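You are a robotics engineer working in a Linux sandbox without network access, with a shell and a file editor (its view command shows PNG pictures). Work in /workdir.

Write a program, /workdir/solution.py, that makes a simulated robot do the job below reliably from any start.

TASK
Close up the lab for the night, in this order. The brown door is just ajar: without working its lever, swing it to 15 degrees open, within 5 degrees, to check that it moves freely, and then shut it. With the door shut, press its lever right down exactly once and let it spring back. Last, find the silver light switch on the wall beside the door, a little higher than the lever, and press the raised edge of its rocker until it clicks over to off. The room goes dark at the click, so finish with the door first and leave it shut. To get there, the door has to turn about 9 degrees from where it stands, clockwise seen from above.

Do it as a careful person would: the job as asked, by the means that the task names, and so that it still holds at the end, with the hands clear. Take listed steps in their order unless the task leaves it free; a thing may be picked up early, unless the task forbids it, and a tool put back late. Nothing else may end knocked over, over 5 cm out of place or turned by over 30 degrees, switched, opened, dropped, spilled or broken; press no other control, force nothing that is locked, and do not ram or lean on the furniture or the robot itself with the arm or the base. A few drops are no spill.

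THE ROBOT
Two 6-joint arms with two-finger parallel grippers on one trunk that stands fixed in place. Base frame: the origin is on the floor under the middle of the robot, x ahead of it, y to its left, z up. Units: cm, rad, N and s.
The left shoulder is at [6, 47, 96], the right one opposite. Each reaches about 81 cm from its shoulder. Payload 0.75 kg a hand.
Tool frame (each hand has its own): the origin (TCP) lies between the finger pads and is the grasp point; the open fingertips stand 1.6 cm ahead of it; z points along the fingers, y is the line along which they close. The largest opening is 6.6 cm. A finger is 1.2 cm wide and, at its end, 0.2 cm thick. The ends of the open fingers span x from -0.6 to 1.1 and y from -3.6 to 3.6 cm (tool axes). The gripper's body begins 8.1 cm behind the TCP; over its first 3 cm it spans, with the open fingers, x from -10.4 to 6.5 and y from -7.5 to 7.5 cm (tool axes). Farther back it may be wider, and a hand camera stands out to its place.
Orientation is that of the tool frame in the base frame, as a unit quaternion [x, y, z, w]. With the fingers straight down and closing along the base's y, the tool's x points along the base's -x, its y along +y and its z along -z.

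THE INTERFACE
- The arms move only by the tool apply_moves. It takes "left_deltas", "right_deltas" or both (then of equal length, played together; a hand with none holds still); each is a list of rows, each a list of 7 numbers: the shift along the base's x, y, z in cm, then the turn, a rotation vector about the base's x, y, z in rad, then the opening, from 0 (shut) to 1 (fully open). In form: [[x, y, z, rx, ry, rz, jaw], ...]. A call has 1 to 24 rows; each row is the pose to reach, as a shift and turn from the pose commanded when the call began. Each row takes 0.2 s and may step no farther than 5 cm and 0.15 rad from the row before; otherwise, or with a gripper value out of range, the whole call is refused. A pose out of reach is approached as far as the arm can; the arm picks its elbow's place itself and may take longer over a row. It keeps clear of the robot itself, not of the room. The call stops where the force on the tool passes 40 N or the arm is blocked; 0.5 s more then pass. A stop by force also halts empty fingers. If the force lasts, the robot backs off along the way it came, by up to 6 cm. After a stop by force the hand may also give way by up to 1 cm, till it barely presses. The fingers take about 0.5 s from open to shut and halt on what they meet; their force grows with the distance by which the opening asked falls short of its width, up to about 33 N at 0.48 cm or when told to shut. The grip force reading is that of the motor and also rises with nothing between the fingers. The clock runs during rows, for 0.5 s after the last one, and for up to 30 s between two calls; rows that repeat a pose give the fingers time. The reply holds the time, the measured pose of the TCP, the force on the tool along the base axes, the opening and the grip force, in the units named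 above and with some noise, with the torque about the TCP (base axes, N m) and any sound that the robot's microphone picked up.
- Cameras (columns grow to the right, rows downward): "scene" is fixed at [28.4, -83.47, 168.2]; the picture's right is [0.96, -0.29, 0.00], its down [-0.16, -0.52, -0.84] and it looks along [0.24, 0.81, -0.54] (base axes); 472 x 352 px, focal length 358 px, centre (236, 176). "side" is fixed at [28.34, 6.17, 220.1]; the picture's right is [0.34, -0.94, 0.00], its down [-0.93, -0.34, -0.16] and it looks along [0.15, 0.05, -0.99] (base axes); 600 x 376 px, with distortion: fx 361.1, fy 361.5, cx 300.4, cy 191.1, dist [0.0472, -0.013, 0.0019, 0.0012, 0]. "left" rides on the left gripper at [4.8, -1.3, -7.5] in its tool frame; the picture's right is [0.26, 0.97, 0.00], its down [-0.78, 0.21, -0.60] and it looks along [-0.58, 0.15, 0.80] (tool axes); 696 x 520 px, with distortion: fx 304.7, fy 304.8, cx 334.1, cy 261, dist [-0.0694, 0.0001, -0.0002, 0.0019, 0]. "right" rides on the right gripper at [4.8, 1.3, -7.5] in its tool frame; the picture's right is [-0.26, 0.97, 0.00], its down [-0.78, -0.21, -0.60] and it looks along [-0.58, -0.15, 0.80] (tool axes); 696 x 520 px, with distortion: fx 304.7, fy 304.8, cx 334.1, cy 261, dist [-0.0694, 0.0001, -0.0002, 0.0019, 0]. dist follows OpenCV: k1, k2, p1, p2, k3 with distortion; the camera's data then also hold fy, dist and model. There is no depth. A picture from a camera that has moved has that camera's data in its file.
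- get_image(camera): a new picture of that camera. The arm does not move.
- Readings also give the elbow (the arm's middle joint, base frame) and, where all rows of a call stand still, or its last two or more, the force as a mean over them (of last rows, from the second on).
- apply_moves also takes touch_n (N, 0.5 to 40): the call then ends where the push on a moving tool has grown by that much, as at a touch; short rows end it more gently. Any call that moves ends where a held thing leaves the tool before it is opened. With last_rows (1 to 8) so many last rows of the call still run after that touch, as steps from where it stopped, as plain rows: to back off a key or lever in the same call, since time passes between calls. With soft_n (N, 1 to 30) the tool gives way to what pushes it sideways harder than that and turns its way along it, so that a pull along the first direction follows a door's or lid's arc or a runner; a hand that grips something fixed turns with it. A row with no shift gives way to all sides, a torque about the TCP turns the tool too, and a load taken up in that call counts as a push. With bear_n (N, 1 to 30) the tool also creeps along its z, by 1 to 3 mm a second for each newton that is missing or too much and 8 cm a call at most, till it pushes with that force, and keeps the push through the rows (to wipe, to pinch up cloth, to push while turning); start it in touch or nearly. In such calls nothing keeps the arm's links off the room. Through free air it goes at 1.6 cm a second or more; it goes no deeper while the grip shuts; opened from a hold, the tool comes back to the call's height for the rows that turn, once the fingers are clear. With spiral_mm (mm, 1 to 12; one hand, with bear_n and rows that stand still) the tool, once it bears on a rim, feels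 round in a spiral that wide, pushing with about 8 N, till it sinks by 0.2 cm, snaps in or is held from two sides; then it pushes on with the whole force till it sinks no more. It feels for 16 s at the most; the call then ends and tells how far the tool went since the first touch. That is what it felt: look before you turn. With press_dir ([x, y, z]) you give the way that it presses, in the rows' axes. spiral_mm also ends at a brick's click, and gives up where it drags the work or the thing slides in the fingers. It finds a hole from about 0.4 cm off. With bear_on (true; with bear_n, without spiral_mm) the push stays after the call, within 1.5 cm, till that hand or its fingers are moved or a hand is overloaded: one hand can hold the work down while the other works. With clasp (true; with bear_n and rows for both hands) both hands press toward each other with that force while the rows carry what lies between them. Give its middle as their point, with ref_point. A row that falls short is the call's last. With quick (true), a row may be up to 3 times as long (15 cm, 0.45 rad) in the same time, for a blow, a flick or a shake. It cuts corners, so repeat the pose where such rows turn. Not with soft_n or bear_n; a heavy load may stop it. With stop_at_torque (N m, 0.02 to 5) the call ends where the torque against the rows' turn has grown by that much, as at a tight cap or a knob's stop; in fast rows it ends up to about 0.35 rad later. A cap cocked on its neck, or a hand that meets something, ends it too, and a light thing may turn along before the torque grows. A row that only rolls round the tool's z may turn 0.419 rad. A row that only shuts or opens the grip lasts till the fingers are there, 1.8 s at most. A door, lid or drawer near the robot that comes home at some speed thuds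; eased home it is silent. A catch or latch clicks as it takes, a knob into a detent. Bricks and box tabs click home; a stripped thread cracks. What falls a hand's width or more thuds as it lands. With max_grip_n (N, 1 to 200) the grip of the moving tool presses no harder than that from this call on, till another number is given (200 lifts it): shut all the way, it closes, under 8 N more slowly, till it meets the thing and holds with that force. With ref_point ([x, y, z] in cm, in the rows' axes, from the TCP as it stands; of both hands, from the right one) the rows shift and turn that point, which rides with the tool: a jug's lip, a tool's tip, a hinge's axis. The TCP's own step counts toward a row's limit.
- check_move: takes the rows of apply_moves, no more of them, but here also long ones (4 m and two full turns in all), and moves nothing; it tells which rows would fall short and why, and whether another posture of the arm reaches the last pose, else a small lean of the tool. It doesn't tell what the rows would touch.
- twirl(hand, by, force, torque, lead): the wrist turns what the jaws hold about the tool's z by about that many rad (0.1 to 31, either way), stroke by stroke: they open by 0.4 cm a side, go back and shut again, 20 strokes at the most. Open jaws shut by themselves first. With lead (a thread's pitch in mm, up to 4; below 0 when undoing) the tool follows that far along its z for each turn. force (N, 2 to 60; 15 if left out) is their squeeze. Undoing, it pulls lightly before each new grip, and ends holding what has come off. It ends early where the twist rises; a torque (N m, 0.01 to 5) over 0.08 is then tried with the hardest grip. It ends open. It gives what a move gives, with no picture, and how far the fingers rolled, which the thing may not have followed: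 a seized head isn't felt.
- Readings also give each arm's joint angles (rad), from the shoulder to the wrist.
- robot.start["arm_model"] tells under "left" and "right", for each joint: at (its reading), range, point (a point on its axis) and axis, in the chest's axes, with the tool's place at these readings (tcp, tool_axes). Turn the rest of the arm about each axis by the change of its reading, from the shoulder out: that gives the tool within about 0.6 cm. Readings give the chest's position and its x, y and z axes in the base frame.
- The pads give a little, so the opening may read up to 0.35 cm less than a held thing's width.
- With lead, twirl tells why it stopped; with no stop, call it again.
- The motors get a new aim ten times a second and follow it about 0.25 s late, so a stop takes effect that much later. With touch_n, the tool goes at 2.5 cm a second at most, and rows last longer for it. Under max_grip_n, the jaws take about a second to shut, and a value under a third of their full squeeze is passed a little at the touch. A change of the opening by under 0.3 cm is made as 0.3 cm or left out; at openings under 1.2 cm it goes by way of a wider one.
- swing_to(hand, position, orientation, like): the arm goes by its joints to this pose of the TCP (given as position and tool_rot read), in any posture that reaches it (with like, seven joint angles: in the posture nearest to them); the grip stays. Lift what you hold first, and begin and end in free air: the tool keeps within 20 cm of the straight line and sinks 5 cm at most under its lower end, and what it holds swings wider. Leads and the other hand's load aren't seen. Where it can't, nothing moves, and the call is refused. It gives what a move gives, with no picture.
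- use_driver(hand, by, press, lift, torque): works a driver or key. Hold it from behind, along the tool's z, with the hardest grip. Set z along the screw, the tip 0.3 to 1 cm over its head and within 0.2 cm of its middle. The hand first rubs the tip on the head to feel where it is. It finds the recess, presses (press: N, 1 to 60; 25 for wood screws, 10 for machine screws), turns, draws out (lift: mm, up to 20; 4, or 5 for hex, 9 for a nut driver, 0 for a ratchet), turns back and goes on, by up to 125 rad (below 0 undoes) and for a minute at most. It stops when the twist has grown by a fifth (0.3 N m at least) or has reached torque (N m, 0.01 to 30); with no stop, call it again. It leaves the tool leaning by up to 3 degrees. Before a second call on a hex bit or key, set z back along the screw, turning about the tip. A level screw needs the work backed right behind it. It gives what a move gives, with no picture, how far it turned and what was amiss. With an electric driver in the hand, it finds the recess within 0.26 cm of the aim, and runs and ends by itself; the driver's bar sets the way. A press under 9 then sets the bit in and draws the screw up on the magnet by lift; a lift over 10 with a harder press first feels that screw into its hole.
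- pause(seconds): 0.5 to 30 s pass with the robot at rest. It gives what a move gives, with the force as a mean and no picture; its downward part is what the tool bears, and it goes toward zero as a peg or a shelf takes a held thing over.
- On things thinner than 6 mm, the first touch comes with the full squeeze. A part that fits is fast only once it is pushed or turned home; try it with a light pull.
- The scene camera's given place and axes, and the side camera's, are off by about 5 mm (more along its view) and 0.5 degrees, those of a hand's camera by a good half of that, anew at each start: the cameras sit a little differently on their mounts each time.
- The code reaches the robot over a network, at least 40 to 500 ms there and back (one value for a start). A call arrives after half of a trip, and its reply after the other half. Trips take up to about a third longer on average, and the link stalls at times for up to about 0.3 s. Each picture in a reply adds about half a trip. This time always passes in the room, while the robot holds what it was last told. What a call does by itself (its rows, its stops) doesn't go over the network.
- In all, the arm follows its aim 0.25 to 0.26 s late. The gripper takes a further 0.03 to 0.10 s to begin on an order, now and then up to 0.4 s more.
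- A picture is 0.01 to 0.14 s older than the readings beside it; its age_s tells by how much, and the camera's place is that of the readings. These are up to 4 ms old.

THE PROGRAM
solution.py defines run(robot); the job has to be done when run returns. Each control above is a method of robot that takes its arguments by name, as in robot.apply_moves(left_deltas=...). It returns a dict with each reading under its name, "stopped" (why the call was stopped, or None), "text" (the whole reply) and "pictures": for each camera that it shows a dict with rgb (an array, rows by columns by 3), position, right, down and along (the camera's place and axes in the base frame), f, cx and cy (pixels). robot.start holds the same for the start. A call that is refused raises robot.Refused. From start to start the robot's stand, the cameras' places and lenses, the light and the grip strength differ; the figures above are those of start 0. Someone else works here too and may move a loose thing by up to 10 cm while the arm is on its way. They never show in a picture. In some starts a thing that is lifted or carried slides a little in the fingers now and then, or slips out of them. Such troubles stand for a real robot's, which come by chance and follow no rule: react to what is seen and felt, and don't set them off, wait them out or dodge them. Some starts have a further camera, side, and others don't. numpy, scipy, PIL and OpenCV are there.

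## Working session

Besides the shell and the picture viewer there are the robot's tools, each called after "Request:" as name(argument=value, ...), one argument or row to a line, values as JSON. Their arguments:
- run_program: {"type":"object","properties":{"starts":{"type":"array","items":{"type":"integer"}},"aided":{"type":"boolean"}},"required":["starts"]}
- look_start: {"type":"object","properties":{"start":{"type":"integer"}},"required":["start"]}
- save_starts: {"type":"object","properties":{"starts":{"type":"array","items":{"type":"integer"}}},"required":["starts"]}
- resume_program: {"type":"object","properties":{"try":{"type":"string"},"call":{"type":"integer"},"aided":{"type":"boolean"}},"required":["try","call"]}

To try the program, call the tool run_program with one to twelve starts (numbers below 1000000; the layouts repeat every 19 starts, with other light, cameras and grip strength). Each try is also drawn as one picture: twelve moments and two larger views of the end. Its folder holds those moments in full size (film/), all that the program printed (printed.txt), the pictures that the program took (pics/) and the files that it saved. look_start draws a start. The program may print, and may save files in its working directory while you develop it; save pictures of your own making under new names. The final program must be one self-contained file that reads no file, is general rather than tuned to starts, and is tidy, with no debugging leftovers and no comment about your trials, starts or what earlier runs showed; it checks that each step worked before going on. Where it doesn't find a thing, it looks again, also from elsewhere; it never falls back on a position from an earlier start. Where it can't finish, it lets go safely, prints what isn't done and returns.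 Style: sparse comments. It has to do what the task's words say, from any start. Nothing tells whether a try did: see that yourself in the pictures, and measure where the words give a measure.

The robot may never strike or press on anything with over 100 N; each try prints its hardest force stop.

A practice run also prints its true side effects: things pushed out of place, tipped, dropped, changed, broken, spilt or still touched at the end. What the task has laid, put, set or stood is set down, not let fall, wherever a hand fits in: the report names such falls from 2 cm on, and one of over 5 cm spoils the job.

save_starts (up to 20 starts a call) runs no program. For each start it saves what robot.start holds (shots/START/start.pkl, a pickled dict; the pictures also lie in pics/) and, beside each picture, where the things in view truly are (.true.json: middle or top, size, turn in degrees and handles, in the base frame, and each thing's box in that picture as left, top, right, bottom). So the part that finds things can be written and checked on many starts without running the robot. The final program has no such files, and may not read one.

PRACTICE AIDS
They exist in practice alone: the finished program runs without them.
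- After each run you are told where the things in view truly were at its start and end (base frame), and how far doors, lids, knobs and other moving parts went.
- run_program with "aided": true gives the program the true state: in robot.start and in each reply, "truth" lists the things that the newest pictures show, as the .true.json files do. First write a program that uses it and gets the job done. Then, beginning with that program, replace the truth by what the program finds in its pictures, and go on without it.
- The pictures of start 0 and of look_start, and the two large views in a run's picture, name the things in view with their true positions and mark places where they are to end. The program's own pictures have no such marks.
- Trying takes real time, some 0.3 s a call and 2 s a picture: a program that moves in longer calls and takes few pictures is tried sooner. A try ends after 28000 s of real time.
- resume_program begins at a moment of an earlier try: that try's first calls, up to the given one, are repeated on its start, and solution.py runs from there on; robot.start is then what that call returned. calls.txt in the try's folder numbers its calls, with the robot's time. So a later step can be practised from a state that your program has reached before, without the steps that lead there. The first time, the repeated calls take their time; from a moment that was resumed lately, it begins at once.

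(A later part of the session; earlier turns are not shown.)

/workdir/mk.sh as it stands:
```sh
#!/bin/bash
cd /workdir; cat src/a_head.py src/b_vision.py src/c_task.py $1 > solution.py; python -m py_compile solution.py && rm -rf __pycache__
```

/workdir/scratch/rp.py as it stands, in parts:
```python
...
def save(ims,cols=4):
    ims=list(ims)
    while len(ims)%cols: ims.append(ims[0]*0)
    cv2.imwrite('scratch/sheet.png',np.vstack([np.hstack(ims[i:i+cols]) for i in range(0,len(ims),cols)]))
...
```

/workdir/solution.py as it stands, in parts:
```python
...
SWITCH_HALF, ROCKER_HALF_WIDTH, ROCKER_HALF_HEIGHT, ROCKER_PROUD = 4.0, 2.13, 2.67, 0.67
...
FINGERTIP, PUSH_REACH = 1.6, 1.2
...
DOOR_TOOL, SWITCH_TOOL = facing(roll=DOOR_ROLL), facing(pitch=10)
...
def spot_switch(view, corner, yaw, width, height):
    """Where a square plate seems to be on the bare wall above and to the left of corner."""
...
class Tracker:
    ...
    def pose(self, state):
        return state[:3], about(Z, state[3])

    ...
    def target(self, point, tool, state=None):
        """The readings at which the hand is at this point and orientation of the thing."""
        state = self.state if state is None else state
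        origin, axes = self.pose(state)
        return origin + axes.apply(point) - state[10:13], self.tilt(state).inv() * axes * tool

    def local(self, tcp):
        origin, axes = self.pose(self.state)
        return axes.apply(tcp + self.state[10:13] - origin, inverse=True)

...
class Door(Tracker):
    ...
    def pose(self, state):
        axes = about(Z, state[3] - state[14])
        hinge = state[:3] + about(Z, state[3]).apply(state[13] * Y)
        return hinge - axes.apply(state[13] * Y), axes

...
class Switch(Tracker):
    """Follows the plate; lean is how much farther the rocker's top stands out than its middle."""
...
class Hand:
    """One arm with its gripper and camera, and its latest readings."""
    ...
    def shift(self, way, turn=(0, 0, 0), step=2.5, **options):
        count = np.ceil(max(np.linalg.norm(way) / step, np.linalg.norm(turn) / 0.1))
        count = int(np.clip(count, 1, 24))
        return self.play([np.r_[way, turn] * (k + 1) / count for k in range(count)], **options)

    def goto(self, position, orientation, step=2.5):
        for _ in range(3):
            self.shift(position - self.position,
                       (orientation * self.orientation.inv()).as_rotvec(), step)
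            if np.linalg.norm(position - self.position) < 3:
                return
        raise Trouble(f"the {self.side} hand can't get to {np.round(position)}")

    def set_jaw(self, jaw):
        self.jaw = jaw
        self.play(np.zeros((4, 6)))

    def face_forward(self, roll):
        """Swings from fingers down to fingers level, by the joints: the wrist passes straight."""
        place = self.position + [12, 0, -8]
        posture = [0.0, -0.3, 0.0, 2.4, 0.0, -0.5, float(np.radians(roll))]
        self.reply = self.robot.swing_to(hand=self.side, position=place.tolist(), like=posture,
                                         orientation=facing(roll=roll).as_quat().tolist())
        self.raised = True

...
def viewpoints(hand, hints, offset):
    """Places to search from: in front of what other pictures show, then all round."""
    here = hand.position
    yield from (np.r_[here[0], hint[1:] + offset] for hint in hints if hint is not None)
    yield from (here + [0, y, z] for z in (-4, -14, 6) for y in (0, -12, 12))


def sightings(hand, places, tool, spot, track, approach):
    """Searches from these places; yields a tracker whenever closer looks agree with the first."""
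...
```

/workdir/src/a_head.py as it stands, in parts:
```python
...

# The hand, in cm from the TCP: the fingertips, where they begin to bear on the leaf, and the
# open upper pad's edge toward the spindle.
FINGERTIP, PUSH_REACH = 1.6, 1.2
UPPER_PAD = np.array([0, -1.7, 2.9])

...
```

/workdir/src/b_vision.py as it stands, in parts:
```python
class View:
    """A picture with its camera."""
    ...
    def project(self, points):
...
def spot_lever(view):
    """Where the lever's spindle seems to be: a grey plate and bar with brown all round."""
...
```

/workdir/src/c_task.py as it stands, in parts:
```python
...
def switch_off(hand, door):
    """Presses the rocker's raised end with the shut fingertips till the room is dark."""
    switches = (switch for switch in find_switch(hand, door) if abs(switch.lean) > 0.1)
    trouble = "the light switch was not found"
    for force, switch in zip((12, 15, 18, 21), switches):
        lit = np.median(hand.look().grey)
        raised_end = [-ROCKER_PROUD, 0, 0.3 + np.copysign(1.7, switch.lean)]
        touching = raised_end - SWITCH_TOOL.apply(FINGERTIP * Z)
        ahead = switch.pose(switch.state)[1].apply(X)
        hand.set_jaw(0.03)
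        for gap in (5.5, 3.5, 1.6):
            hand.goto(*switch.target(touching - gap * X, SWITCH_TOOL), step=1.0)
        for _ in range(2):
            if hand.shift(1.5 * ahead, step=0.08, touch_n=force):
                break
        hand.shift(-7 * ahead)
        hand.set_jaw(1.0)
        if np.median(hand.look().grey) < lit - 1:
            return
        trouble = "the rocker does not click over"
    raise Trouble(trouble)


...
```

View /workdir/runs/024_start5002/film.png

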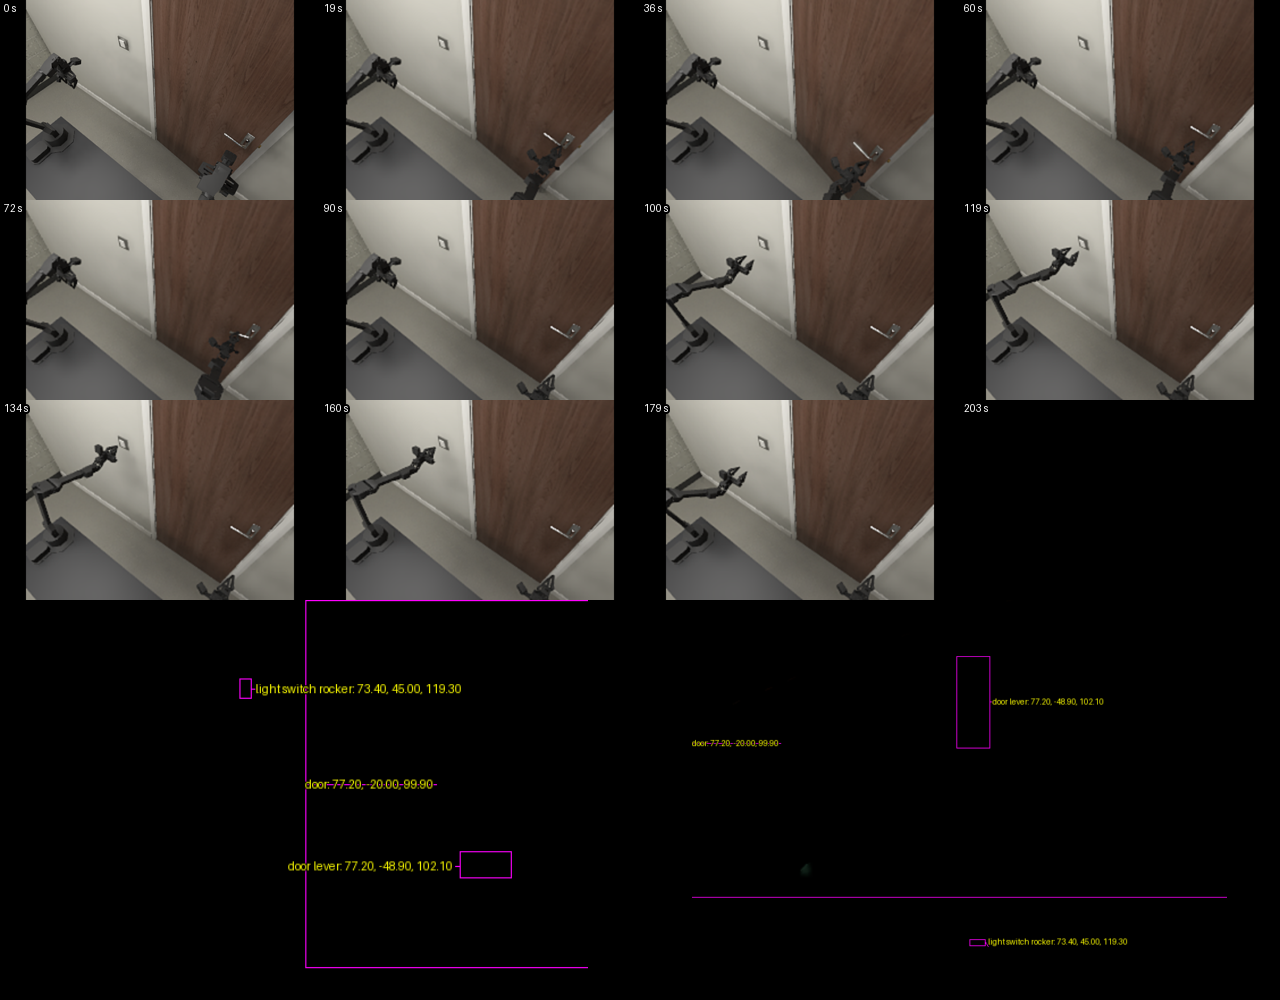

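```bash
cd /workdir && cp solution.py src/solution_025.bak && cat > src/z_height.py <<'E'

def run(robot):
    np.set_printoptions(precision=2, suppress=True, linewidth=200)
    out = []
    h = Hand(robot, 'left')
    def rocker():
        return [t['now'] for t in h.reply['truth'] if 'rocker' in t['name']][0]
    mid = np.array([t['centre'] for t in robot.start['truth'] if 'rocker' in t['name']][0])
    h.face_forward(0)
    spot = lambda v: spot_switch(v, mid + [0.2, -25, -22], 0, 70, 50)
    places = viewpoints(h, [mid], [0, -12])
    sw = next(sightings(h, places, SWITCH_TOOL, spot, lambda m: Switch(m, 0), [[-21, 0, -6], [-14, 0, -2.5], [-9.5, 0, -0.5]]))
    out.append(f'origin {sw.state[:3]} tilt {sw.state[4:7]+sw.state[7:10]} sh {sw.state[10:13]} lean {sw.lean:.2f}')
    ahead = sw.pose(sw.state)[1].apply(X)
    h.set_jaw(0.03)
    def press(z, gaps=(3.5, 1.6)):
        touching = np.array([-ROCKER_PROUD, 0, z]) - SWITCH_TOOL.apply(FINGERTIP * Z)
        for gap in gaps:
            h.goto(*sw.target(touching - gap * X, SWITCH_TOOL), step=1.0)
        for _ in range(2):
            if h.shift(1.5 * ahead, step=0.08, touch_n=10):
                break
        loc, r = sw.local(h.position) + SWITCH_TOOL.apply(FINGERTIP * Z), rocker()
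        h.shift(-4.5 * ahead)
        out.append(f'aim {z:.1f} tip {loc} rocker {r} -> {rocker()}')
        return rocker() < 0
    try:
        first = True
        for z in np.arange(1.2, 3.5, 0.3):
            if press(z, (5.5, 3.5, 1.6) if first else (3.5, 1.6)): break
            first = False
        for z in (-1.2, -1.6, -0.8):
            if not press(z): break
        for z in np.arange(4.5, 2.0, -0.3):
            if press(z): break
    finally:
        print('\n'.join(out))
E
./mk.sh src/z_height.py
```

```text
(no output)
```

Request:
run_program(
  starts=[5002,5007,5000,2002,1003,606,2007,505,303,6000],
  aided=true,
)

```text
start 5002: the program ran to its end; ended at 141 s after 61 calls; force stops 0; side effects: none; picture: runs/026_start5002/film.png
truly, at the start (base frame, cm): door middle [73.1, -20.0, 99.9], turned to 6.0 degrees (shut 0.0, open 100.0); door lever middle [70.1, -48.7, 102.1], turned to -0.0 degrees (shut 0.0, open 40.0); light switch rocker middle [73.4, 45.0, 119.3], turned to 7.0 degrees (shut -7.0, open 7.0)
truly, at the end (base frame, cm): door middle [73.1, -20.0, 99.9], turned to 6.0 degrees (shut 0.0, open 100.0); door lever middle [70.1, -48.7, 102.1], turned to -0.0 degrees (shut 0.0, open 40.0); light switch rocker middle [73.4, 45.0, 119.3], turned to -7.0 degrees (shut -7.0, open 7.0)
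truly, parts that move: door turns from 0 (shut) to 100 (open) degrees: 6 at the start, 6 to 6 on the way, 6 at the end; door lever turns from 0 (shut) to 40 (open) degrees: -0 at the start, -0 to -0 on the way, -0 at the end; light switch rocker turns from -7 (shut) to 7 (open) degrees: 7 at the start, -7 to 7 on the way, -7 at the end
origin [ 73.53  46.19 117.99] tilt [ 1.64  0.37 -1.15] sh [-0.06  0.03 -0.17] lean 0.25
aim 1.2 tip [-0.31 -0.01  1.09] rocker 7.0 -> 7.0
aim 1.5 tip [-0.22 -0.21  3.74] rocker -7.0 -> -7.0
aim -1.2 tip [-0.13 -0.1  -0.47] rocker 7.0 -> 7.0
aim 4.5 tip [-0.29 -0.15  6.83] rocker 7.0 -> 7.0
aim 4.2 tip [-0.24 -0.16  5.8 ] rocker 7.0 -> 7.0
aim 3.9 tip [-0.39 -0.21  5.66] rocker 7.0 -> 7.0
aim 3.6 tip [-0.23  0.14  5.21] rocker 7.0 -> 7.0
aim 3.3 tip [-0.35 -0.14  5.  ] rocker 7.0 -> 7.0
aim 3.0 tip [-0.32  0.07  4.71] rocker 7.0 -> 7.0
aim 2.7 tip [-0.28  0.    4.39] rocker -6.9 -> -7.0

start 5007: the program ran to its end; ended at 121 s after 56 calls; force stops 0; side effects: none; picture: runs/026_start5007/film.png
truly, at the start (base frame, cm): door middle [73.1, -20.0, 99.9], turned to 6.0 degrees (shut 0.0, open 100.0); door lever middle [70.1, -48.7, 102.1], turned to -0.0 degrees (shut 0.0, open 40.0); light switch rocker middle [73.4, 45.0, 119.3], turned to 7.0 degrees (shut -7.0, open 7.0)
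truly, at the end (base frame, cm): door middle [73.1, -20.0, 99.9], turned to 6.0 degrees (shut 0.0, open 100.0); door lever middle [70.1, -48.7, 102.1], turned to -0.0 degrees (shut 0.0, open 40.0); light switch rocker middle [73.4, 45.0, 119.3], turned to -7.0 degrees (shut -7.0, open 7.0)
truly, parts that move: door turns from 0 (shut) to 100 (open) degrees: 6 at the start, 6 to 6 on the way, 6 at the end; door lever turns from 0 (shut) to 40 (open) degrees: -0 at the start, -0 to -0 on the way, -0 at the end; light switch rocker turns from -7 (shut) to 7 (open) degrees: 7 at the start, -7 to 7 on the way, -7 at the end
origin [ 73.64  41.74 118.01] tilt [-6.07  0.54  4.53] sh [-0.03 -0.16 -0.07] lean 0.25
aim 1.2 tip [-0.49 -0.12  0.98] rocker 7.0 -> 7.0
aim 1.5 tip [-0.36 -0.04  3.76] rocker -7.0 -> -7.0
aim -1.2 tip [-0.13 -0.15 -1.56] rocker 7.0 -> 7.0
aim 4.5 tip [-0.24 -0.04  6.75] rocker 7.0 -> 7.0
aim 4.2 tip [-0.29 -0.18  5.72] rocker 7.0 -> 7.0
aim 3.9 tip [-0.47 -0.24  5.4 ] rocker 7.0 -> 7.0
aim 3.6 tip [-0.37  0.08  5.23] rocker 7.0 -> 7.0
aim 3.3 tip [-0.3  -0.3   4.87] rocker 7.0 -> 7.0
aim 3.0 tip [-0.32 -0.07  4.5 ] rocker -7.0 -> -7.0

start 5000: the program ran to its end; ended at 139 s after 66 calls; force stops 0; side effects: none; picture: runs/026_start5000/film.png
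truly, at the start (base frame, cm): door middle [73.1, -15.0, 99.9], turned to 6.0 degrees (shut 0.0, open 100.0); door lever middle [70.1, -43.7, 102.1], turned to -0.0 degrees (shut 0.0, open 40.0); light switch rocker middle [73.4, 50.0, 119.3], turned to 7.0 degrees (shut -7.0, open 7.0)
truly, at the end (base frame, cm): door middle [73.1, -15.0, 99.9], turned to 6.0 degrees (shut 0.0, open 100.0); door lever middle [70.1, -43.7, 102.1], turned to -0.0 degrees (shut 0.0, open 40.0); light switch rocker middle [73.4, 50.0, 119.3], turned to 7.0 degrees (shut -7.0, open 7.0)
truly, parts that move: door turns from 0 (shut) to 100 (open) degrees: 6 at the start, 6 to 6 on the way, 6 at the end; door lever turns from 0 (shut) to 40 (open) degrees: -0 at the start, -0 to -0 on the way, -0 at the end; light switch rocker turns from -7 (shut) to 7 (open) degrees: 7 at the start, -7 to 7 on the way, 7 at the end
origin [ 73.67  51.53 119.15] tilt [ 3.49  1.19 -1.81] sh [-0.09  0.03 -0.13] lean 0.30
aim 1.2 tip [-0.71 -0.06  1.13] rocker -7.0 -> -7.0
aim -1.2 tip [-0.41  0.16 -2.02] rocker 7.0 -> 7.0
aim 4.5 tip [-0.22  0.25  6.73] rocker 7.0 -> 7.0
aim 4.2 tip [-0.15 -0.17  5.37] rocker 7.0 -> 7.0
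aim 3.9 tip [-0.28  0.26  5.22] rocker 7.0 -> 7.0
aim 3.6 tip [-0.21  0.37  4.93] rocker 7.0 -> 7.0
aim 3.3 tip [-0.24  0.37  4.73] rocker 7.0 -> 7.0
aim 3.0 tip [-0.23  0.11  4.35] rocker 7.0 -> 7.0
aim 2.7 tip [-0.26 -0.21  4.07] rocker 7.0 -> 7.0
aim 2.4 tip [-0.32  0.19  3.84] rocker 6.8 -> 7.0
aim 2.1 tip [-0.48 -0.04  3.72] rocker 4.8 -> 7.0

start 2002: the program ran to its end; ended at 154 s after 71 calls; force stops 0; side effects: none; picture: runs/026_start2002/film.png
truly, at the start (base frame, cm): door middle [73.1, -25.0, 99.9], turned to 6.0 degrees (shut 0.0, open 100.0); door lever middle [70.1, -53.7, 102.1], turned to -0.0 degrees (shut 0.0, open 40.0); light switch rocker middle [73.4, 40.0, 119.3], turned to 7.0 degrees (shut -7.0, open 7.0)
truly, at the end (base frame, cm): door middle [73.1, -25.0, 99.9], turned to 6.0 degrees (shut 0.0, open 100.0); door lever middle [70.1, -53.7, 102.1], turned to -0.0 degrees (shut 0.0, open 40.0); light switch rocker middle [73.4, 40.0, 119.3], turned to -6.9 degrees (shut -7.0, open 7.0)
truly, parts that move: door turns from 0 (shut) to 100 (open) degrees: 6 at the start, 6 to 6 on the way, 6 at the end; door lever turns from 0 (shut) to 40 (open) degrees: -0 at the start, -0 to -0 on the way, -0 at the end; light switch rocker turns from -7 (shut) to 7 (open) degrees: 7 at the start, -7 to 7 on the way, -6.9 at the end
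origin [ 72.07  39.26 119.69] tilt [-2.05  3.42  0.67] sh [-0.12 -0.01 -0.12] lean 0.25
aim 1.2 tip [-0.23 -0.07  1.2 ] rocker 6.5 -> 7.0
aim 1.5 tip [-0.12 -0.1   3.63] rocker -6.9 -> -7.0
aim -1.2 tip [-0.15 -0.02  0.13] rocker 7.0 -> 7.0
aim 4.5 tip [-0.29  0.07  6.57] rocker 7.0 -> 7.0
aim 4.2 tip [-0.24 -0.04  5.69] rocker 7.0 -> 7.0
aim 3.9 tip [-0.29 -0.11  5.51] rocker 7.0 -> 7.0
aim 3.6 tip [-0.28  0.1   5.3 ] rocker 7.0 -> 7.0
aim 3.3 tip [-0.22 -0.09  4.64] rocker 7.0 -> 7.0
aim 3.0 tip [-0.41  0.04  4.59] rocker 7.0 -> 7.0
aim 2.7 tip [-0.35 -0.05  4.21] rocker 7.0 -> 7.0
aim 2.4 tip [-0.19 -0.02  4.11] rocker 7.0 -> 7.0
aim 2.1 tip [-0.25 -0.    3.65] rocker -6.9 -> -6.9

start 1003: the program ran to its end; ended at 145 s after 66 calls; force stops 0; side effects: none; picture: runs/026_start1003/film.png
truly, at the start (base frame, cm): door middle [73.1, -20.0, 99.9], turned to 6.0 degrees (shut 0.0, open 100.0); door lever middle [70.1, -48.7, 102.1], turned to -0.0 degrees (shut 0.0, open 40.0); light switch rocker middle [73.4, 45.0, 119.3], turned to 7.0 degrees (shut -7.0, open 7.0)
truly, at the end (base frame, cm): door middle [73.1, -20.0, 99.9], turned to 6.0 degrees (shut 0.0, open 100.0); door lever middle [70.1, -48.7, 102.1], turned to -0.0 degrees (shut 0.0, open 40.0); light switch rocker middle [73.4, 45.0, 119.3], turned to -6.9 degrees (shut -7.0, open 7.0)
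truly, parts that move: door turns from 0 (shut) to 100 (open) degrees: 6 at the start, 6 to 6 on the way, 6 at the end; door lever turns from 0 (shut) to 40 (open) degrees: -0 at the start, -0 to -0 on the way, -0 at the end; light switch rocker turns from -7 (shut) to 7 (open) degrees: 7 at the start, -7 to 7 on the way, -6.9 at the end
origin [ 74.21  43.36 117.59] tilt [-4.51 -1.35  2.02] sh [-0.13 -0.06 -0.17] lean 0.25
aim 1.2 tip [-0.33 -0.03  1.07] rocker 7.0 -> 7.0
aim 1.5 tip [-0.15 -0.14  4.06] rocker -6.9 -> -7.0
aim -1.2 tip [-0.23 -0.19  0.18] rocker 7.0 -> 7.0
aim 4.5 tip [-0.3  -0.25  7.01] rocker 7.0 -> 7.0
aim 4.2 tip [-0.41 -0.13  5.9 ] rocker 7.0 -> 7.0
aim 3.9 tip [-0.39 -0.1   5.77] rocker 7.0 -> 7.0
aim 3.6 tip [-0.32 -0.16  5.41] rocker 7.0 -> 7.0
aim 3.3 tip [-0.36 -0.25  5.2 ] rocker 7.0 -> 7.0
aim 3.0 tip [-0.35 -0.22  4.71] rocker 7.0 -> 7.0
aim 2.7 tip [-0.44 -0.19  4.51] rocker 7.0 -> 7.0
aim 2.4 tip [-0.32 -0.16  4.1 ] rocker -6.9 -> -6.9

start 606: the program ran to its end; ended at 153 s after 70 calls; force stops 0; side effects: none; picture: runs/026_start606/film.png
truly, at the start (base frame, cm): door middle [73.1, -20.0, 99.9], turned to 6.0 degrees (shut 0.0, open 100.0); door lever middle [70.1, -48.7, 102.1], turned to -0.0 degrees (shut 0.0, open 40.0); light switch rocker middle [73.4, 45.0, 119.3], turned to 7.0 degrees (shut -7.0, open 7.0)
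truly, at the end (base frame, cm): door middle [73.1, -20.0, 99.9], turned to 6.0 degrees (shut 0.0, open 100.0); door lever middle [70.1, -48.7, 102.1], turned to -0.0 degrees (shut 0.0, open 40.0); light switch rocker middle [73.4, 45.0, 119.3], turned to -7.0 degrees (shut -7.0, open 7.0)
truly, parts that move: door turns from 0 (shut) to 100 (open) degrees: 6 at the start, 6 to 6 on the way, 6 at the end; door lever turns from 0 (shut) to 40 (open) degrees: -0 at the start, -0 to -0 on the way, -0 at the end; light switch rocker turns from -7 (shut) to 7 (open) degrees: 7 at the start, -7 to 7 on the way, -7 at the end
origin [ 74.44  45.14 118.48] tilt [-3.4  -0.4  -0.08] sh [-0.16 -0.01 -0.21] lean 0.30
aim 1.2 tip [-1.15 -0.15  1.09] rocker 6.5 -> 7.0
aim 1.5 tip [-0.99 -0.12  2.39] rocker -7.0 -> -7.0
aim -1.2 tip [-0.75  0.12 -1.87] rocker 7.0 -> 7.0
aim 4.5 tip [ 0.04 -0.19  6.63] rocker 7.0 -> 7.0
aim 4.2 tip [-0.35 -0.26  6.04] rocker 7.0 -> 7.0
aim 3.9 tip [-0.32 -0.24  5.53] rocker 7.0 -> 7.0
aim 3.6 tip [-0.42 -0.12  5.12] rocker 7.0 -> 7.0
aim 3.3 tip [-0.43 -0.14  4.87] rocker 7.0 -> 7.0
aim 3.0 tip [-0.41 -0.27  4.6 ] rocker 7.0 -> 7.0
aim 2.7 tip [-0.41 -0.27  4.49] rocker 7.0 -> 7.0
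aim 2.4 tip [-0.35  0.18  4.11] rocker 3.4 -> 6.9
aim 2.1 tip [-0.83 -0.15  3.53] rocker -7.0 -> -7.0

start 2007: the program ran to its end; ended at 137 s after 65 calls; force stops 0; side effects: none; picture: runs/026_start2007/film.png
truly, at the start (base frame, cm): door middle [73.1, -20.0, 99.9], turned to 6.0 degrees (shut 0.0, open 100.0); door lever middle [70.1, -48.7, 102.1], turned to -0.0 degrees (shut 0.0, open 40.0); light switch rocker middle [73.4, 45.0, 119.3], turned to 7.0 degrees (shut -7.0, open 7.0)
truly, at the end (base frame, cm): door middle [73.1, -20.0, 99.9], turned to 6.0 degrees (shut 0.0, open 100.0); door lever middle [70.1, -48.7, 102.1], turned to -0.0 degrees (shut 0.0, open 40.0); light switch rocker middle [73.4, 45.0, 119.3], turned to 7.0 degrees (shut -7.0, open 7.0)
truly, parts that move: door turns from 0 (shut) to 100 (open) degrees: 6 at the start, 6 to 6 on the way, 6 at the end; door lever turns from 0 (shut) to 40 (open) degrees: -0 at the start, -0 to -0 on the way, -0 at the end; light switch rocker turns from -7 (shut) to 7 (open) degrees: 7 at the start, -7 to 7 on the way, 7 at the end
origin [ 74.48  43.74 118.97] tilt [-1.12 -0.35  1.53] sh [-0.07 -0.04 -0.13] lean 0.30
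aim 1.2 tip [-1.07 -0.07  1.13] rocker -7.0 -> -7.0
aim -1.2 tip [-0.81  0.01 -1.56] rocker 7.0 -> 7.0
aim 4.5 tip [-0.23 -0.2   6.86] rocker 7.0 -> 7.0
aim 4.2 tip [-0.3  -0.19  5.86] rocker 7.0 -> 7.0
aim 3.9 tip [-0.38 -0.28  5.52] rocker 7.0 -> 7.0
aim 3.6 tip [-0.24  0.01  5.17] rocker 7.0 -> 7.0
aim 3.3 tip [-0.37 -0.05  4.92] rocker 7.0 -> 7.0
aim 3.0 tip [-0.37 -0.29  4.43] rocker 7.0 -> 7.0
aim 2.7 tip [-0.35  0.16  4.03] rocker 7.0 -> 7.0
aim 2.4 tip [-0.39 -0.25  3.98] rocker 7.0 -> 7.0
aim 2.1 tip [-0.4  -0.01  3.76] rocker 3.7 -> 7.0

start 505: the program ran to its end; ended at 141 s after 65 calls; force stops 0; side effects: none; picture: runs/026_start505/film.png
truly, at the start (base frame, cm): door middle [73.1, -20.0, 99.9], turned to 6.0 degrees (shut 0.0, open 100.0); door lever middle [70.1, -48.7, 102.1], turned to -0.0 degrees (shut 0.0, open 40.0); light switch rocker middle [73.4, 45.0, 119.3], turned to 7.0 degrees (shut -7.0, open 7.0)
truly, at the end (base frame, cm): door middle [73.1, -20.0, 99.9], turned to 6.0 degrees (shut 0.0, open 100.0); door lever middle [70.1, -48.7, 102.1], turned to -0.0 degrees (shut 0.0, open 40.0); light switch rocker middle [73.4, 45.0, 119.3], turned to 7.0 degrees (shut -7.0, open 7.0)
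truly, parts that move: door turns from 0 (shut) to 100 (open) degrees: 6 at the start, 6 to 6 on the way, 6 at the end; door lever turns from 0 (shut) to 40 (open) degrees: -0 at the start, -0 to -0 on the way, -0 at the end; light switch rocker turns from -7 (shut) to 7 (open) degrees: 7 at the start, -7 to 7 on the way, 7 at the end
origin [ 73.75  44.38 119.47] tilt [-1.84  0.86  1.18] sh [-0.09 -0.04 -0.12] lean 0.30
aim 1.2 tip [-0.9  -0.03  1.17] rocker -7.0 -> -6.9
aim -1.2 tip [-0.71 -0.32 -1.56] rocker 7.0 -> 7.0
aim 4.5 tip [-0.2  -0.13  6.7 ] rocker 7.0 -> 7.0
aim 4.2 tip [-0.29 -0.29  5.73] rocker 7.0 -> 7.0
aim 3.9 tip [-0.28 -0.14  5.37] rocker 7.0 -> 7.0
aim 3.6 tip [-0.25 -0.16  5.16] rocker 7.0 -> 7.0
aim 3.3 tip [-0.29 -0.22  4.77] rocker 7.0 -> 7.0
aim 3.0 tip [-0.32 -0.25  4.56] rocker 7.0 -> 7.0
aim 2.7 tip [-0.3  -0.26  4.3 ] rocker 7.0 -> 7.0
aim 2.4 tip [-0.28 -0.15  3.94] rocker 7.0 -> 7.0
aim 2.1 tip [-0.31 -0.24  3.74] rocker 4.4 -> 7.0

start 303: the program ran to its end; ended at 149 s after 71 calls; force stops 1, the hardest at 40 N; side effects: none; picture: runs/026_start303/film.png
truly, at the start (base frame, cm): door middle [73.1, -20.0, 99.9], turned to 6.0 degrees (shut 0.0, open 100.0); door lever middle [70.1, -48.7, 102.1], turned to -0.0 degrees (shut 0.0, open 40.0); light switch rocker middle [73.4, 45.0, 119.3], turned to 7.0 degrees (shut -7.0, open 7.0)
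truly, at the end (base frame, cm): door middle [73.1, -20.0, 99.9], turned to 6.0 degrees (shut 0.0, open 100.0); door lever middle [70.1, -48.7, 102.1], turned to -0.0 degrees (shut 0.0, open 40.0); light switch rocker middle [73.4, 45.0, 119.3], turned to -7.0 degrees (shut -7.0, open 7.0)
truly, parts that move: door turns from 0 (shut) to 100 (open) degrees: 6 at the start, 6 to 6 on the way, 6 at the end; door lever turns from 0 (shut) to 40 (open) degrees: -0 at the start, -0 to -0 on the way, -0 at the end; light switch rocker turns from -7 (shut) to 7 (open) degrees: 7 at the start, -7 to 7 on the way, -7 at the end
origin [ 73.11  44.21 119.19] tilt [-1.7   1.94  1.17] sh [-0.1  -0.02 -0.1 ] lean 0.30
aim 1.2 tip [-0.72 -0.01  1.16] rocker 7.0 -> 7.0
aim 1.5 tip [-0.53 -0.06  3.63] rocker -7.0 -> -7.0
aim -1.2 tip [-0.43 -0.02 -1.26] rocker 7.0 -> 7.0
aim 4.5 tip [-0.33 -0.03  6.85] rocker 7.0 -> 7.0
aim 4.2 tip [-0.64 -0.11  5.87] rocker 7.0 -> 7.0
aim 3.9 tip [-0.29 -0.09  5.67] rocker 7.0 -> 7.0
aim 3.6 tip [-0.44 -0.18  5.39] rocker 7.0 -> 7.0
aim 3.3 tip [-0.33 -0.09  4.85] rocker 7.0 -> 7.0
aim 3.0 tip [-0.48  0.09  4.86] rocker 7.0 -> 7.0
aim 2.7 tip [-0.54 -0.12  4.35] rocker 7.0 -> 7.0
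aim 2.4 tip [-0.43 -0.08  4.36] rocker 6.2 -> 7.0
aim 2.1 tip [-0.52 -0.23  4.07] rocker -7.0 -> -7.0

start 6000: the program ran to its end; ended at 149 s after 71 calls; force stops 0; side effects: none; picture: runs/026_start6000/film.png
truly, at the start (base frame, cm): door middle [73.1, -20.0, 99.9], turned to 6.0 degrees (shut 0.0, open 100.0); door lever middle [70.1, -48.7, 102.1], turned to -0.0 degrees (shut 0.0, open 40.0); light switch rocker middle [73.4, 45.0, 119.3], turned to 7.0 degrees (shut -7.0, open 7.0)
truly, at the end (base frame, cm): door middle [73.1, -20.0, 99.9], turned to 6.0 degrees (shut 0.0, open 100.0); door lever middle [70.1, -48.7, 102.1], turned to -0.0 degrees (shut 0.0, open 40.0); light switch rocker middle [73.4, 45.0, 119.3], turned to -7.0 degrees (shut -7.0, open 7.0)
truly, parts that move: door turns from 0 (shut) to 100 (open) degrees: 6 at the start, 6 to 6 on the way, 6 at the end; door lever turns from 0 (shut) to 40 (open) degrees: -0 at the start, -0 to -0 on the way, -0 at the end; light switch rocker turns from -7 (shut) to 7 (open) degrees: 7 at the start, -7 to 7 on the way, -7 at the end
origin [ 74.53  43.33 117.9 ] tilt [-4.64 -1.49  2.15] sh [-0.04 -0.1  -0.14] lean 0.30
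aim 1.2 tip [-0.62  0.05  1.24] rocker 7.0 -> 7.0
aim 1.5 tip [-0.29 -0.31  3.84] rocker -7.0 -> -7.0
aim -1.2 tip [-0.37  0.   -0.99] rocker 7.0 -> 7.0
aim 4.5 tip [-0.17 -0.07  6.94] rocker 7.0 -> 7.0
aim 4.2 tip [-0.38 -0.18  6.13] rocker 7.0 -> 7.0
aim 3.9 tip [-0.49 -0.06  5.74] rocker 7.0 -> 7.0
aim 3.6 tip [-0.43 -0.19  5.35] rocker 7.0 -> 7.0
aim 3.3 tip [-0.4  -0.26  5.16] rocker 7.0 -> 7.0
aim 3.0 tip [-0.27  0.01  4.74] rocker 7.0 -> 7.0
aim 2.7 tip [-0.42 -0.13  4.52] rocker 7.0 -> 7.0
aim 2.4 tip [-0.41  0.19  4.19] rocker 6.1 -> 7.0
aim 2.1 tip [-0.42 -0.25  3.96] rocker -6.9 -> -7.0
```

```bash
cd /workdir && ./mk.sh && python - <<'E'
from PIL import Image
import json, numpy as np, solution as S
np.set_printoptions(precision=2, suppress=True, linewidth=200)
W,H=696,520
im=Image.new('RGB',(W*3,H*2))
def load(p):
    d=json.load(open(p+'.json')); d['rgb']=np.array(Image.open(p+'.png').convert('RGB')); return d
for r,s in enumerate((6000,6001)):
    for c,n in enumerate(('004','007','011')):
        im.paste(Image.open(f'runs/025_start{s}/pics/{n}_right.png').convert('RGB'),(c*W,r*H))
    for n in ('000_right','005_scene','008_side','004_right','007_right','011_right'):
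        d=load(f'runs/025_start{s}/pics/{n}'); v=S.View(d); o=S.spot_lever(v)
        print(s,n,d['position'],o, None if o is None else v.project(o))
im.resize((W*3*3//4,H*2*3//4)).save('/tmp/door_retry.png')
E
rm -rf __pycache__; ls scratch
```

```text
6000 000_right [25.23, -45.69, 123.25] [ 65.28 -57.15 100.97] [329.83 404.77]
6000 005_scene [-14.21, -28.98, 198.95] [ 57.95 -49.68 117.17] [419.55 209.18]
6000 008_side [14.19, 23.17, 216.52] None None
6000 004_right [34.38, -66.39, 99.92] None None
6000 007_right [35.24, -60.16, 114.88] [ 67.39 -50.29 100.29] [494.64 114.84]
6000 011_right [34.72, -51.69, 103.25] [ 68.91 -49.09 101.05] [374.09  63.36]
6001 000_right [25.28, -45.77, 123.23] [ 66.32 -54.14 103.16] [351.54 420.67]
6001 005_scene [-11.52, -40.1, 195.73] [ 68.09 -52.78 100.42] [413.11 239.68]
6001 008_side [19.6, 9.56, 220.08] None None
6001 004_right [34.37, -63.69, 101.89] None None
6001 007_right [34.99, -63.01, 99.43] None None
6001 011_right [34.89, -51.94, 101.27] [ 67.65 -48.02 103.2 ] [320.67  94.95]
b_vision_dbg.py
b_vision_old.py
b_vision_v2.py
ba.py
c.png
c2.png
c_task_v2.py
crop.py
doordata.pkl
e1.py
e2.py
e3.py
e4.py
e5.py
e6.py
lib.py
m_left.png
m_right.png
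m_scene.png
m_side.png
mont.py
o0.txt
o1.txt
rp.py
s1.png
sheet.png
sheet.py
t1.py
t10.py
t11.py
t12.py
t13.py
t14.py
t15.py
t16.py
t17.py
t18.py
t19.py
t2.py
t20.py
t21.py
t22.py
t23.py
t3.py
t4.py
t5.py
t6.py
t7.py
t8.py
t9.py
tr.py
```

View /tmp/door_retry.png

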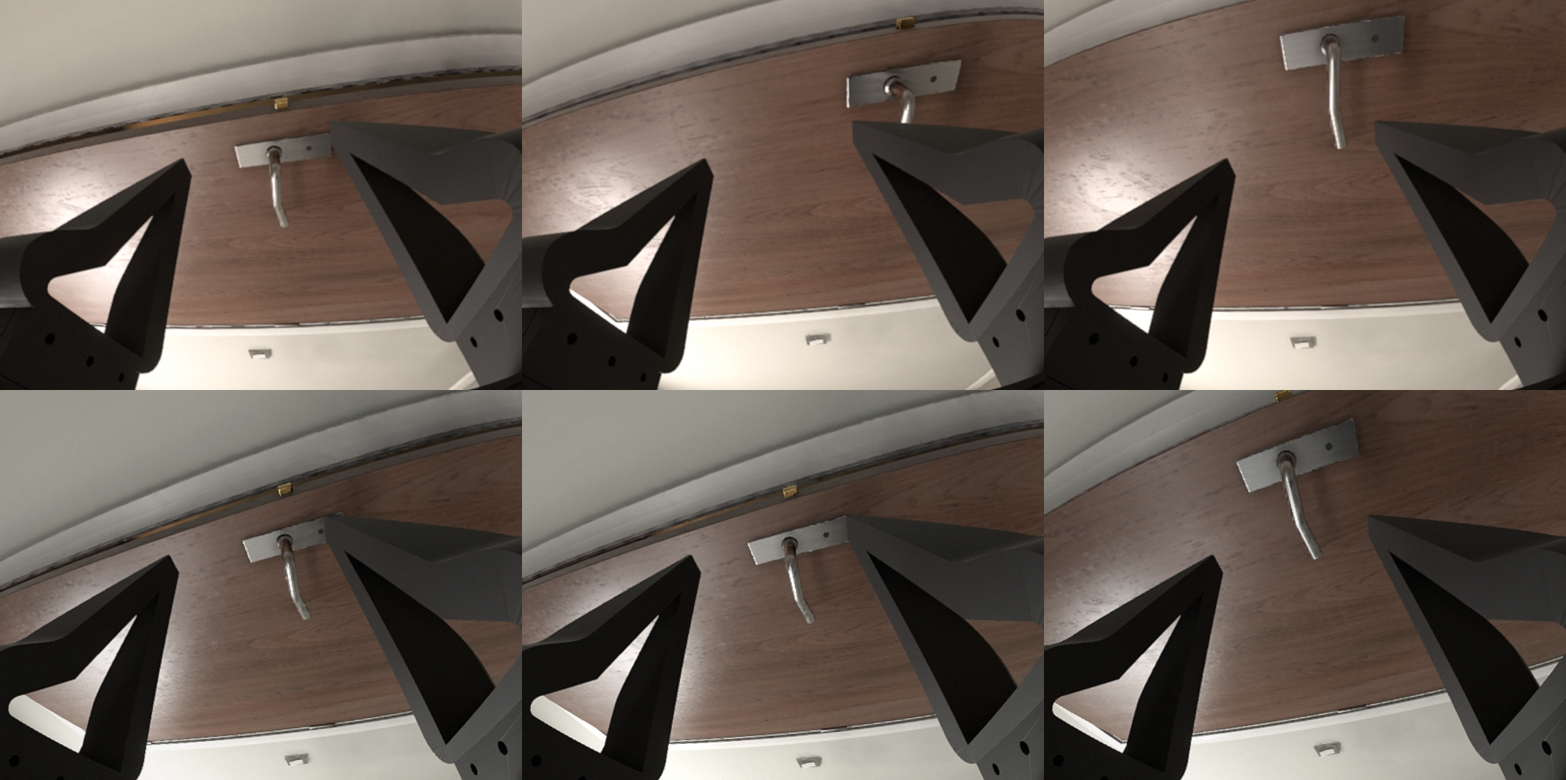

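```bash
cd /workdir && python - <<'E'
import re
p='src/a_head.py'; s=open(p).read()
old='''# The hand, in cm from the TCP: the fingertips, where they begin to bear on the leaf, and the
# open upper pad's edge toward the spindle.
FINGERTIP, PUSH_REACH = 1.6, 1.2
'''
new='''# The hand, in cm from the TCP: the fingertips' leading edge (tool axes), where they begin to
# bear on the leaf, and the open upper pad's edge toward the spindle (door axes).
FINGER_EDGE, PUSH_REACH = np.array([1.1, 0, 1.6]), 1.2
'''
assert old in s; open(p,'w').write(s.replace(old,new))
p='src/c_task.py'; s=open(p).read()
for old,new in [
('for force, switch in zip((12, 15, 18, 21), switches):','for lever_arm, switch in zip((1.7, 2.3, 1.1, 1.7), switches):'),
('raised_end = [-ROCKER_PROUD, 0, 0.3 + np.copysign(1.7, switch.lean)]','raised_end = [-ROCKER_PROUD, 0, np.copysign(lever_arm, switch.lean)]'),
('SWITCH_TOOL.apply(FINGERTIP * Z)','SWITCH_TOOL.apply(FINGER_EDGE)'),
('touch_n=force','touch_n=10'),
]:
    assert old in s; s=s.replace(old,new)
open(p,'w').write(s)
E
./mk.sh && diff src/solution_025.bak solution.py; grep -n FINGERTIP solution.py; awk 'length>100' solution.py; ./mk.sh src/z_debug.py
```

```text
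23,25c23,25
< # The hand, in cm from the TCP: the fingertips, where they begin to bear on the leaf, and the
< # open upper pad's edge toward the spindle.
< FINGERTIP, PUSH_REACH = 1.6, 1.2
---
> # The hand, in cm from the TCP: the fingertips' leading edge (tool axes), where they begin to
> # bear on the leaf, and the open upper pad's edge toward the spindle (door axes).
> FINGER_EDGE, PUSH_REACH = np.array([1.1, 0, 1.6]), 1.2
545c545
<     for force, switch in zip((12, 15, 18, 21), switches):
---
>     for lever_arm, switch in zip((1.7, 2.3, 1.1, 1.7), switches):
547,548c547,548
<         raised_end = [-ROCKER_PROUD, 0, 0.3 + np.copysign(1.7, switch.lean)]
<         touching = raised_end - SWITCH_TOOL.apply(FINGERTIP * Z)
---
>         raised_end = [-ROCKER_PROUD, 0, np.copysign(lever_arm, switch.lean)]
>         touching = raised_end - SWITCH_TOOL.apply(FINGER_EDGE)
554c554
<             if hand.shift(1.5 * ahead, step=0.08, touch_n=force):
---
>             if hand.shift(1.5 * ahead, step=0.08, touch_n=10):
```

Request:
run_program(
  starts=[5002,5007,5000,2002,1003,606,2007,505],
  aided=true,
)

```text
start 5002: the program ran to its end; ended at 132 s after 68 calls; force stops 1, the hardest at 40 N; side effects: none; picture: runs/027_start5002/film.png
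truly, at the start (base frame, cm): door middle [73.1, -20.0, 99.9], turned to 6.0 degrees (shut 0.0, open 100.0); door lever middle [70.1, -48.7, 102.1], turned to -0.0 degrees (shut 0.0, open 40.0); light switch rocker middle [73.4, 45.0, 119.3], turned to 7.0 degrees (shut -7.0, open 7.0)
truly, at the end (base frame, cm): door middle [77.2, -20.0, 99.9], turned to 0.0 degrees (shut 0.0, open 100.0); door lever middle [77.2, -48.9, 102.1], turned to -0.0 degrees (shut 0.0, open 40.0); light switch rocker middle [73.4, 45.0, 119.3], turned to -7.0 degrees (shut -7.0, open 7.0)
truly, parts that move: door turns from 0 (shut) to 100 (open) degrees: 6 at the start, -0 to 14.2 on the way, 0 at the end; door lever turns from 0 (shut) to 40 (open) degrees: -0 at the start, -0 to 40 on the way, -0 at the end; light switch rocker turns from -7 (shut) to 7 (open) degrees: 7 at the start, -7 to 7 on the way, -7 at the end
Done.

start 5007: the program ran to its end; ended at 118 s after 68 calls; force stops 1, the hardest at 40 N; side effects: none; picture: runs/027_start5007/film.png
truly, at the start (base frame, cm): door middle [73.1, -20.0, 99.9], turned to 6.0 degrees (shut 0.0, open 100.0); door lever middle [70.1, -48.7, 102.1], turned to -0.0 degrees (shut 0.0, open 40.0); light switch rocker middle [73.4, 45.0, 119.3], turned to 7.0 degrees (shut -7.0, open 7.0)
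truly, at the end (base frame, cm): door middle [77.2, -20.0, 99.9], turned to 0.0 degrees (shut 0.0, open 100.0); door lever middle [77.2, -48.9, 102.1], turned to -0.0 degrees (shut 0.0, open 40.0); light switch rocker middle [73.4, 45.0, 119.3], turned to -6.9 degrees (shut -7.0, open 7.0)
truly, parts that move: door turns from 0 (shut) to 100 (open) degrees: 6 at the start, 0 to 14.6 on the way, 0 at the end; door lever turns from 0 (shut) to 40 (open) degrees: -0 at the start, -0 to 40 on the way, -0 at the end; light switch rocker turns from -7 (shut) to 7 (open) degrees: 7 at the start, -7 to 7 on the way, -6.9 at the end
Done.

start 5000: the program ran to its end; ended at 118 s after 68 calls; force stops 1, the hardest at 40 N; side effects: none; picture: runs/027_start5000/film.png
truly, at the start (base frame, cm): door middle [73.1, -15.0, 99.9], turned to 6.0 degrees (shut 0.0, open 100.0); door lever middle [70.1, -43.7, 102.1], turned to -0.0 degrees (shut 0.0, open 40.0); light switch rocker middle [73.4, 50.0, 119.3], turned to 7.0 degrees (shut -7.0, open 7.0)
truly, at the end (base frame, cm): door middle [77.2, -15.0, 99.9], turned to 0.0 degrees (shut 0.0, open 100.0); door lever middle [77.2, -43.9, 102.1], turned to -0.0 degrees (shut 0.0, open 40.0); light switch rocker middle [73.4, 50.0, 119.3], turned to -7.0 degrees (shut -7.0, open 7.0)
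truly, parts that move: door turns from 0 (shut) to 100 (open) degrees: 6 at the start, -0 to 14.5 on the way, 0 at the end; door lever turns from 0 (shut) to 40 (open) degrees: -0 at the start, -0 to 40 on the way, -0 at the end; light switch rocker turns from -7 (shut) to 7 (open) degrees: 7 at the start, -7 to 7 on the way, -7 at the end
Done.

start 2002: the program ran to its end; ended at 116 s after 68 calls; force stops 1, the hardest at 40 N; side effects: none; picture: runs/027_start2002/film.png
truly, at the start (base frame, cm): door middle [73.1, -25.0, 99.9], turned to 6.0 degrees (shut 0.0, open 100.0); door lever middle [70.1, -53.7, 102.1], turned to -0.0 degrees (shut 0.0, open 40.0); light switch rocker middle [73.4, 40.0, 119.3], turned to 7.0 degrees (shut -7.0, open 7.0)
truly, at the end (base frame, cm): door middle [77.2, -25.0, 99.9], turned to -0.0 degrees (shut 0.0, open 100.0); door lever middle [77.2, -53.9, 102.1], turned to -0.0 degrees (shut 0.0, open 40.0); light switch rocker middle [73.4, 40.0, 119.3], turned to -7.0 degrees (shut -7.0, open 7.0)
truly, parts that move: door turns from 0 (shut) to 100 (open) degrees: 6 at the start, 0 to 14.1 on the way, -0 at the end; door lever turns from 0 (shut) to 40 (open) degrees: -0 at the start, -0 to 40 on the way, -0 at the end; light switch rocker turns from -7 (shut) to 7 (open) degrees: 7 at the start, -7 to 7 on the way, -7 at the end
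Done.

start 1003: the program ran to its end; ended at 120 s after 71 calls; force stops 1, the hardest at 40 N; side effects: none; picture: runs/027_start1003/film.png
truly, at the start (base frame, cm): door middle [73.1, -20.0, 99.9], turned to 6.0 degrees (shut 0.0, open 100.0); door lever middle [70.1, -48.7, 102.1], turned to -0.0 degrees (shut 0.0, open 40.0); light switch rocker middle [73.4, 45.0, 119.3], turned to 7.0 degrees (shut -7.0, open 7.0)
truly, at the end (base frame, cm): door middle [77.2, -20.0, 99.9], turned to -0.0 degrees (shut 0.0, open 100.0); door lever middle [77.2, -48.9, 102.1], turned to -0.0 degrees (shut 0.0, open 40.0); light switch rocker middle [73.4, 45.0, 119.3], turned to -7.0 degrees (shut -7.0, open 7.0)
truly, parts that move: door turns from 0 (shut) to 100 (open) degrees: 6 at the start, -0 to 14.7 on the way, -0 at the end; door lever turns from 0 (shut) to 40 (open) degrees: -0 at the start, -0 to 40 on the way, -0 at the end; light switch rocker turns from -7 (shut) to 7 (open) degrees: 7 at the start, -7 to 7 on the way, -7 at the end
Done.

start 606: the program ran to its end; ended at 125 s after 68 calls; force stops 1, the hardest at 40 N; side effects: none; picture: runs/027_start606/film.png
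truly, at the start (base frame, cm): door middle [73.1, -20.0, 99.9], turned to 6.0 degrees (shut 0.0, open 100.0); door lever middle [70.1, -48.7, 102.1], turned to -0.0 degrees (shut 0.0, open 40.0); light switch rocker middle [73.4, 45.0, 119.3], turned to 7.0 degrees (shut -7.0, open 7.0)
truly, at the end (base frame, cm): door middle [77.2, -20.0, 99.9], turned to -0.0 degrees (shut 0.0, open 100.0); door lever middle [77.2, -48.9, 102.1], turned to -0.0 degrees (shut 0.0, open 40.0); light switch rocker middle [73.4, 45.0, 119.3], turned to -7.0 degrees (shut -7.0, open 7.0)
truly, parts that move: door turns from 0 (shut) to 100 (open) degrees: 6 at the start, 0 to 14.1 on the way, -0 at the end; door lever turns from 0 (shut) to 40 (open) degrees: -0 at the start, -0 to 40 on the way, -0 at the end; light switch rocker turns from -7 (shut) to 7 (open) degrees: 7 at the start, -7 to 7 on the way, -7 at the end
Done.

start 2007: the program ran to its end; ended at 116 s after 69 calls; force stops 1, the hardest at 40 N; side effects: none; picture: runs/027_start2007/film.png
truly, at the start (base frame, cm): door middle [73.1, -20.0, 99.9], turned to 6.0 degrees (shut 0.0, open 100.0); door lever middle [70.1, -48.7, 102.1], turned to -0.0 degrees (shut 0.0, open 40.0); light switch rocker middle [73.4, 45.0, 119.3], turned to 7.0 degrees (shut -7.0, open 7.0)
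truly, at the end (base frame, cm): door middle [77.2, -20.0, 99.9], turned to -0.0 degrees (shut 0.0, open 100.0); door lever middle [77.2, -48.9, 102.1], turned to -0.0 degrees (shut 0.0, open 40.0); light switch rocker middle [73.4, 45.0, 119.3], turned to -7.0 degrees (shut -7.0, open 7.0)
truly, parts that move: door turns from 0 (shut) to 100 (open) degrees: 6 at the start, -0 to 14.5 on the way, -0 at the end; door lever turns from 0 (shut) to 40 (open) degrees: -0 at the start, -0 to 40 on the way, -0 at the end; light switch rocker turns from -7 (shut) to 7 (open) degrees: 7 at the start, -7 to 7 on the way, -7 at the end
Done.

start 505: the program ran to its end; ended at 118 s after 67 calls; force stops 1, the hardest at 40 N; side effects: none; picture: runs/027_start505/film.png
truly, at the start (base frame, cm): door middle [73.1, -20.0, 99.9], turned to 6.0 degrees (shut 0.0, open 100.0); door lever middle [70.1, -48.7, 102.1], turned to -0.0 degrees (shut 0.0, open 40.0); light switch rocker middle [73.4, 45.0, 119.3], turned to 7.0 degrees (shut -7.0, open 7.0)
truly, at the end (base frame, cm): door middle [77.2, -20.0, 99.9], turned to -0.0 degrees (shut 0.0, open 100.0); door lever middle [77.2, -48.9, 102.1], turned to -0.0 degrees (shut 0.0, open 40.0); light switch rocker middle [73.4, 45.0, 119.3], turned to -7.0 degrees (shut -7.0, open 7.0)
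truly, parts that move: door turns from 0 (shut) to 100 (open) degrees: 6 at the start, -0 to 14.7 on the way, -0 at the end; door lever turns from 0 (shut) to 40 (open) degrees: -0 at the start, -0 to 40 on the way, -0 at the end; light switch rocker turns from -7 (shut) to 7 (open) degrees: 7 at the start, -7 to 7 on the way, -7 at the end
Done.
```

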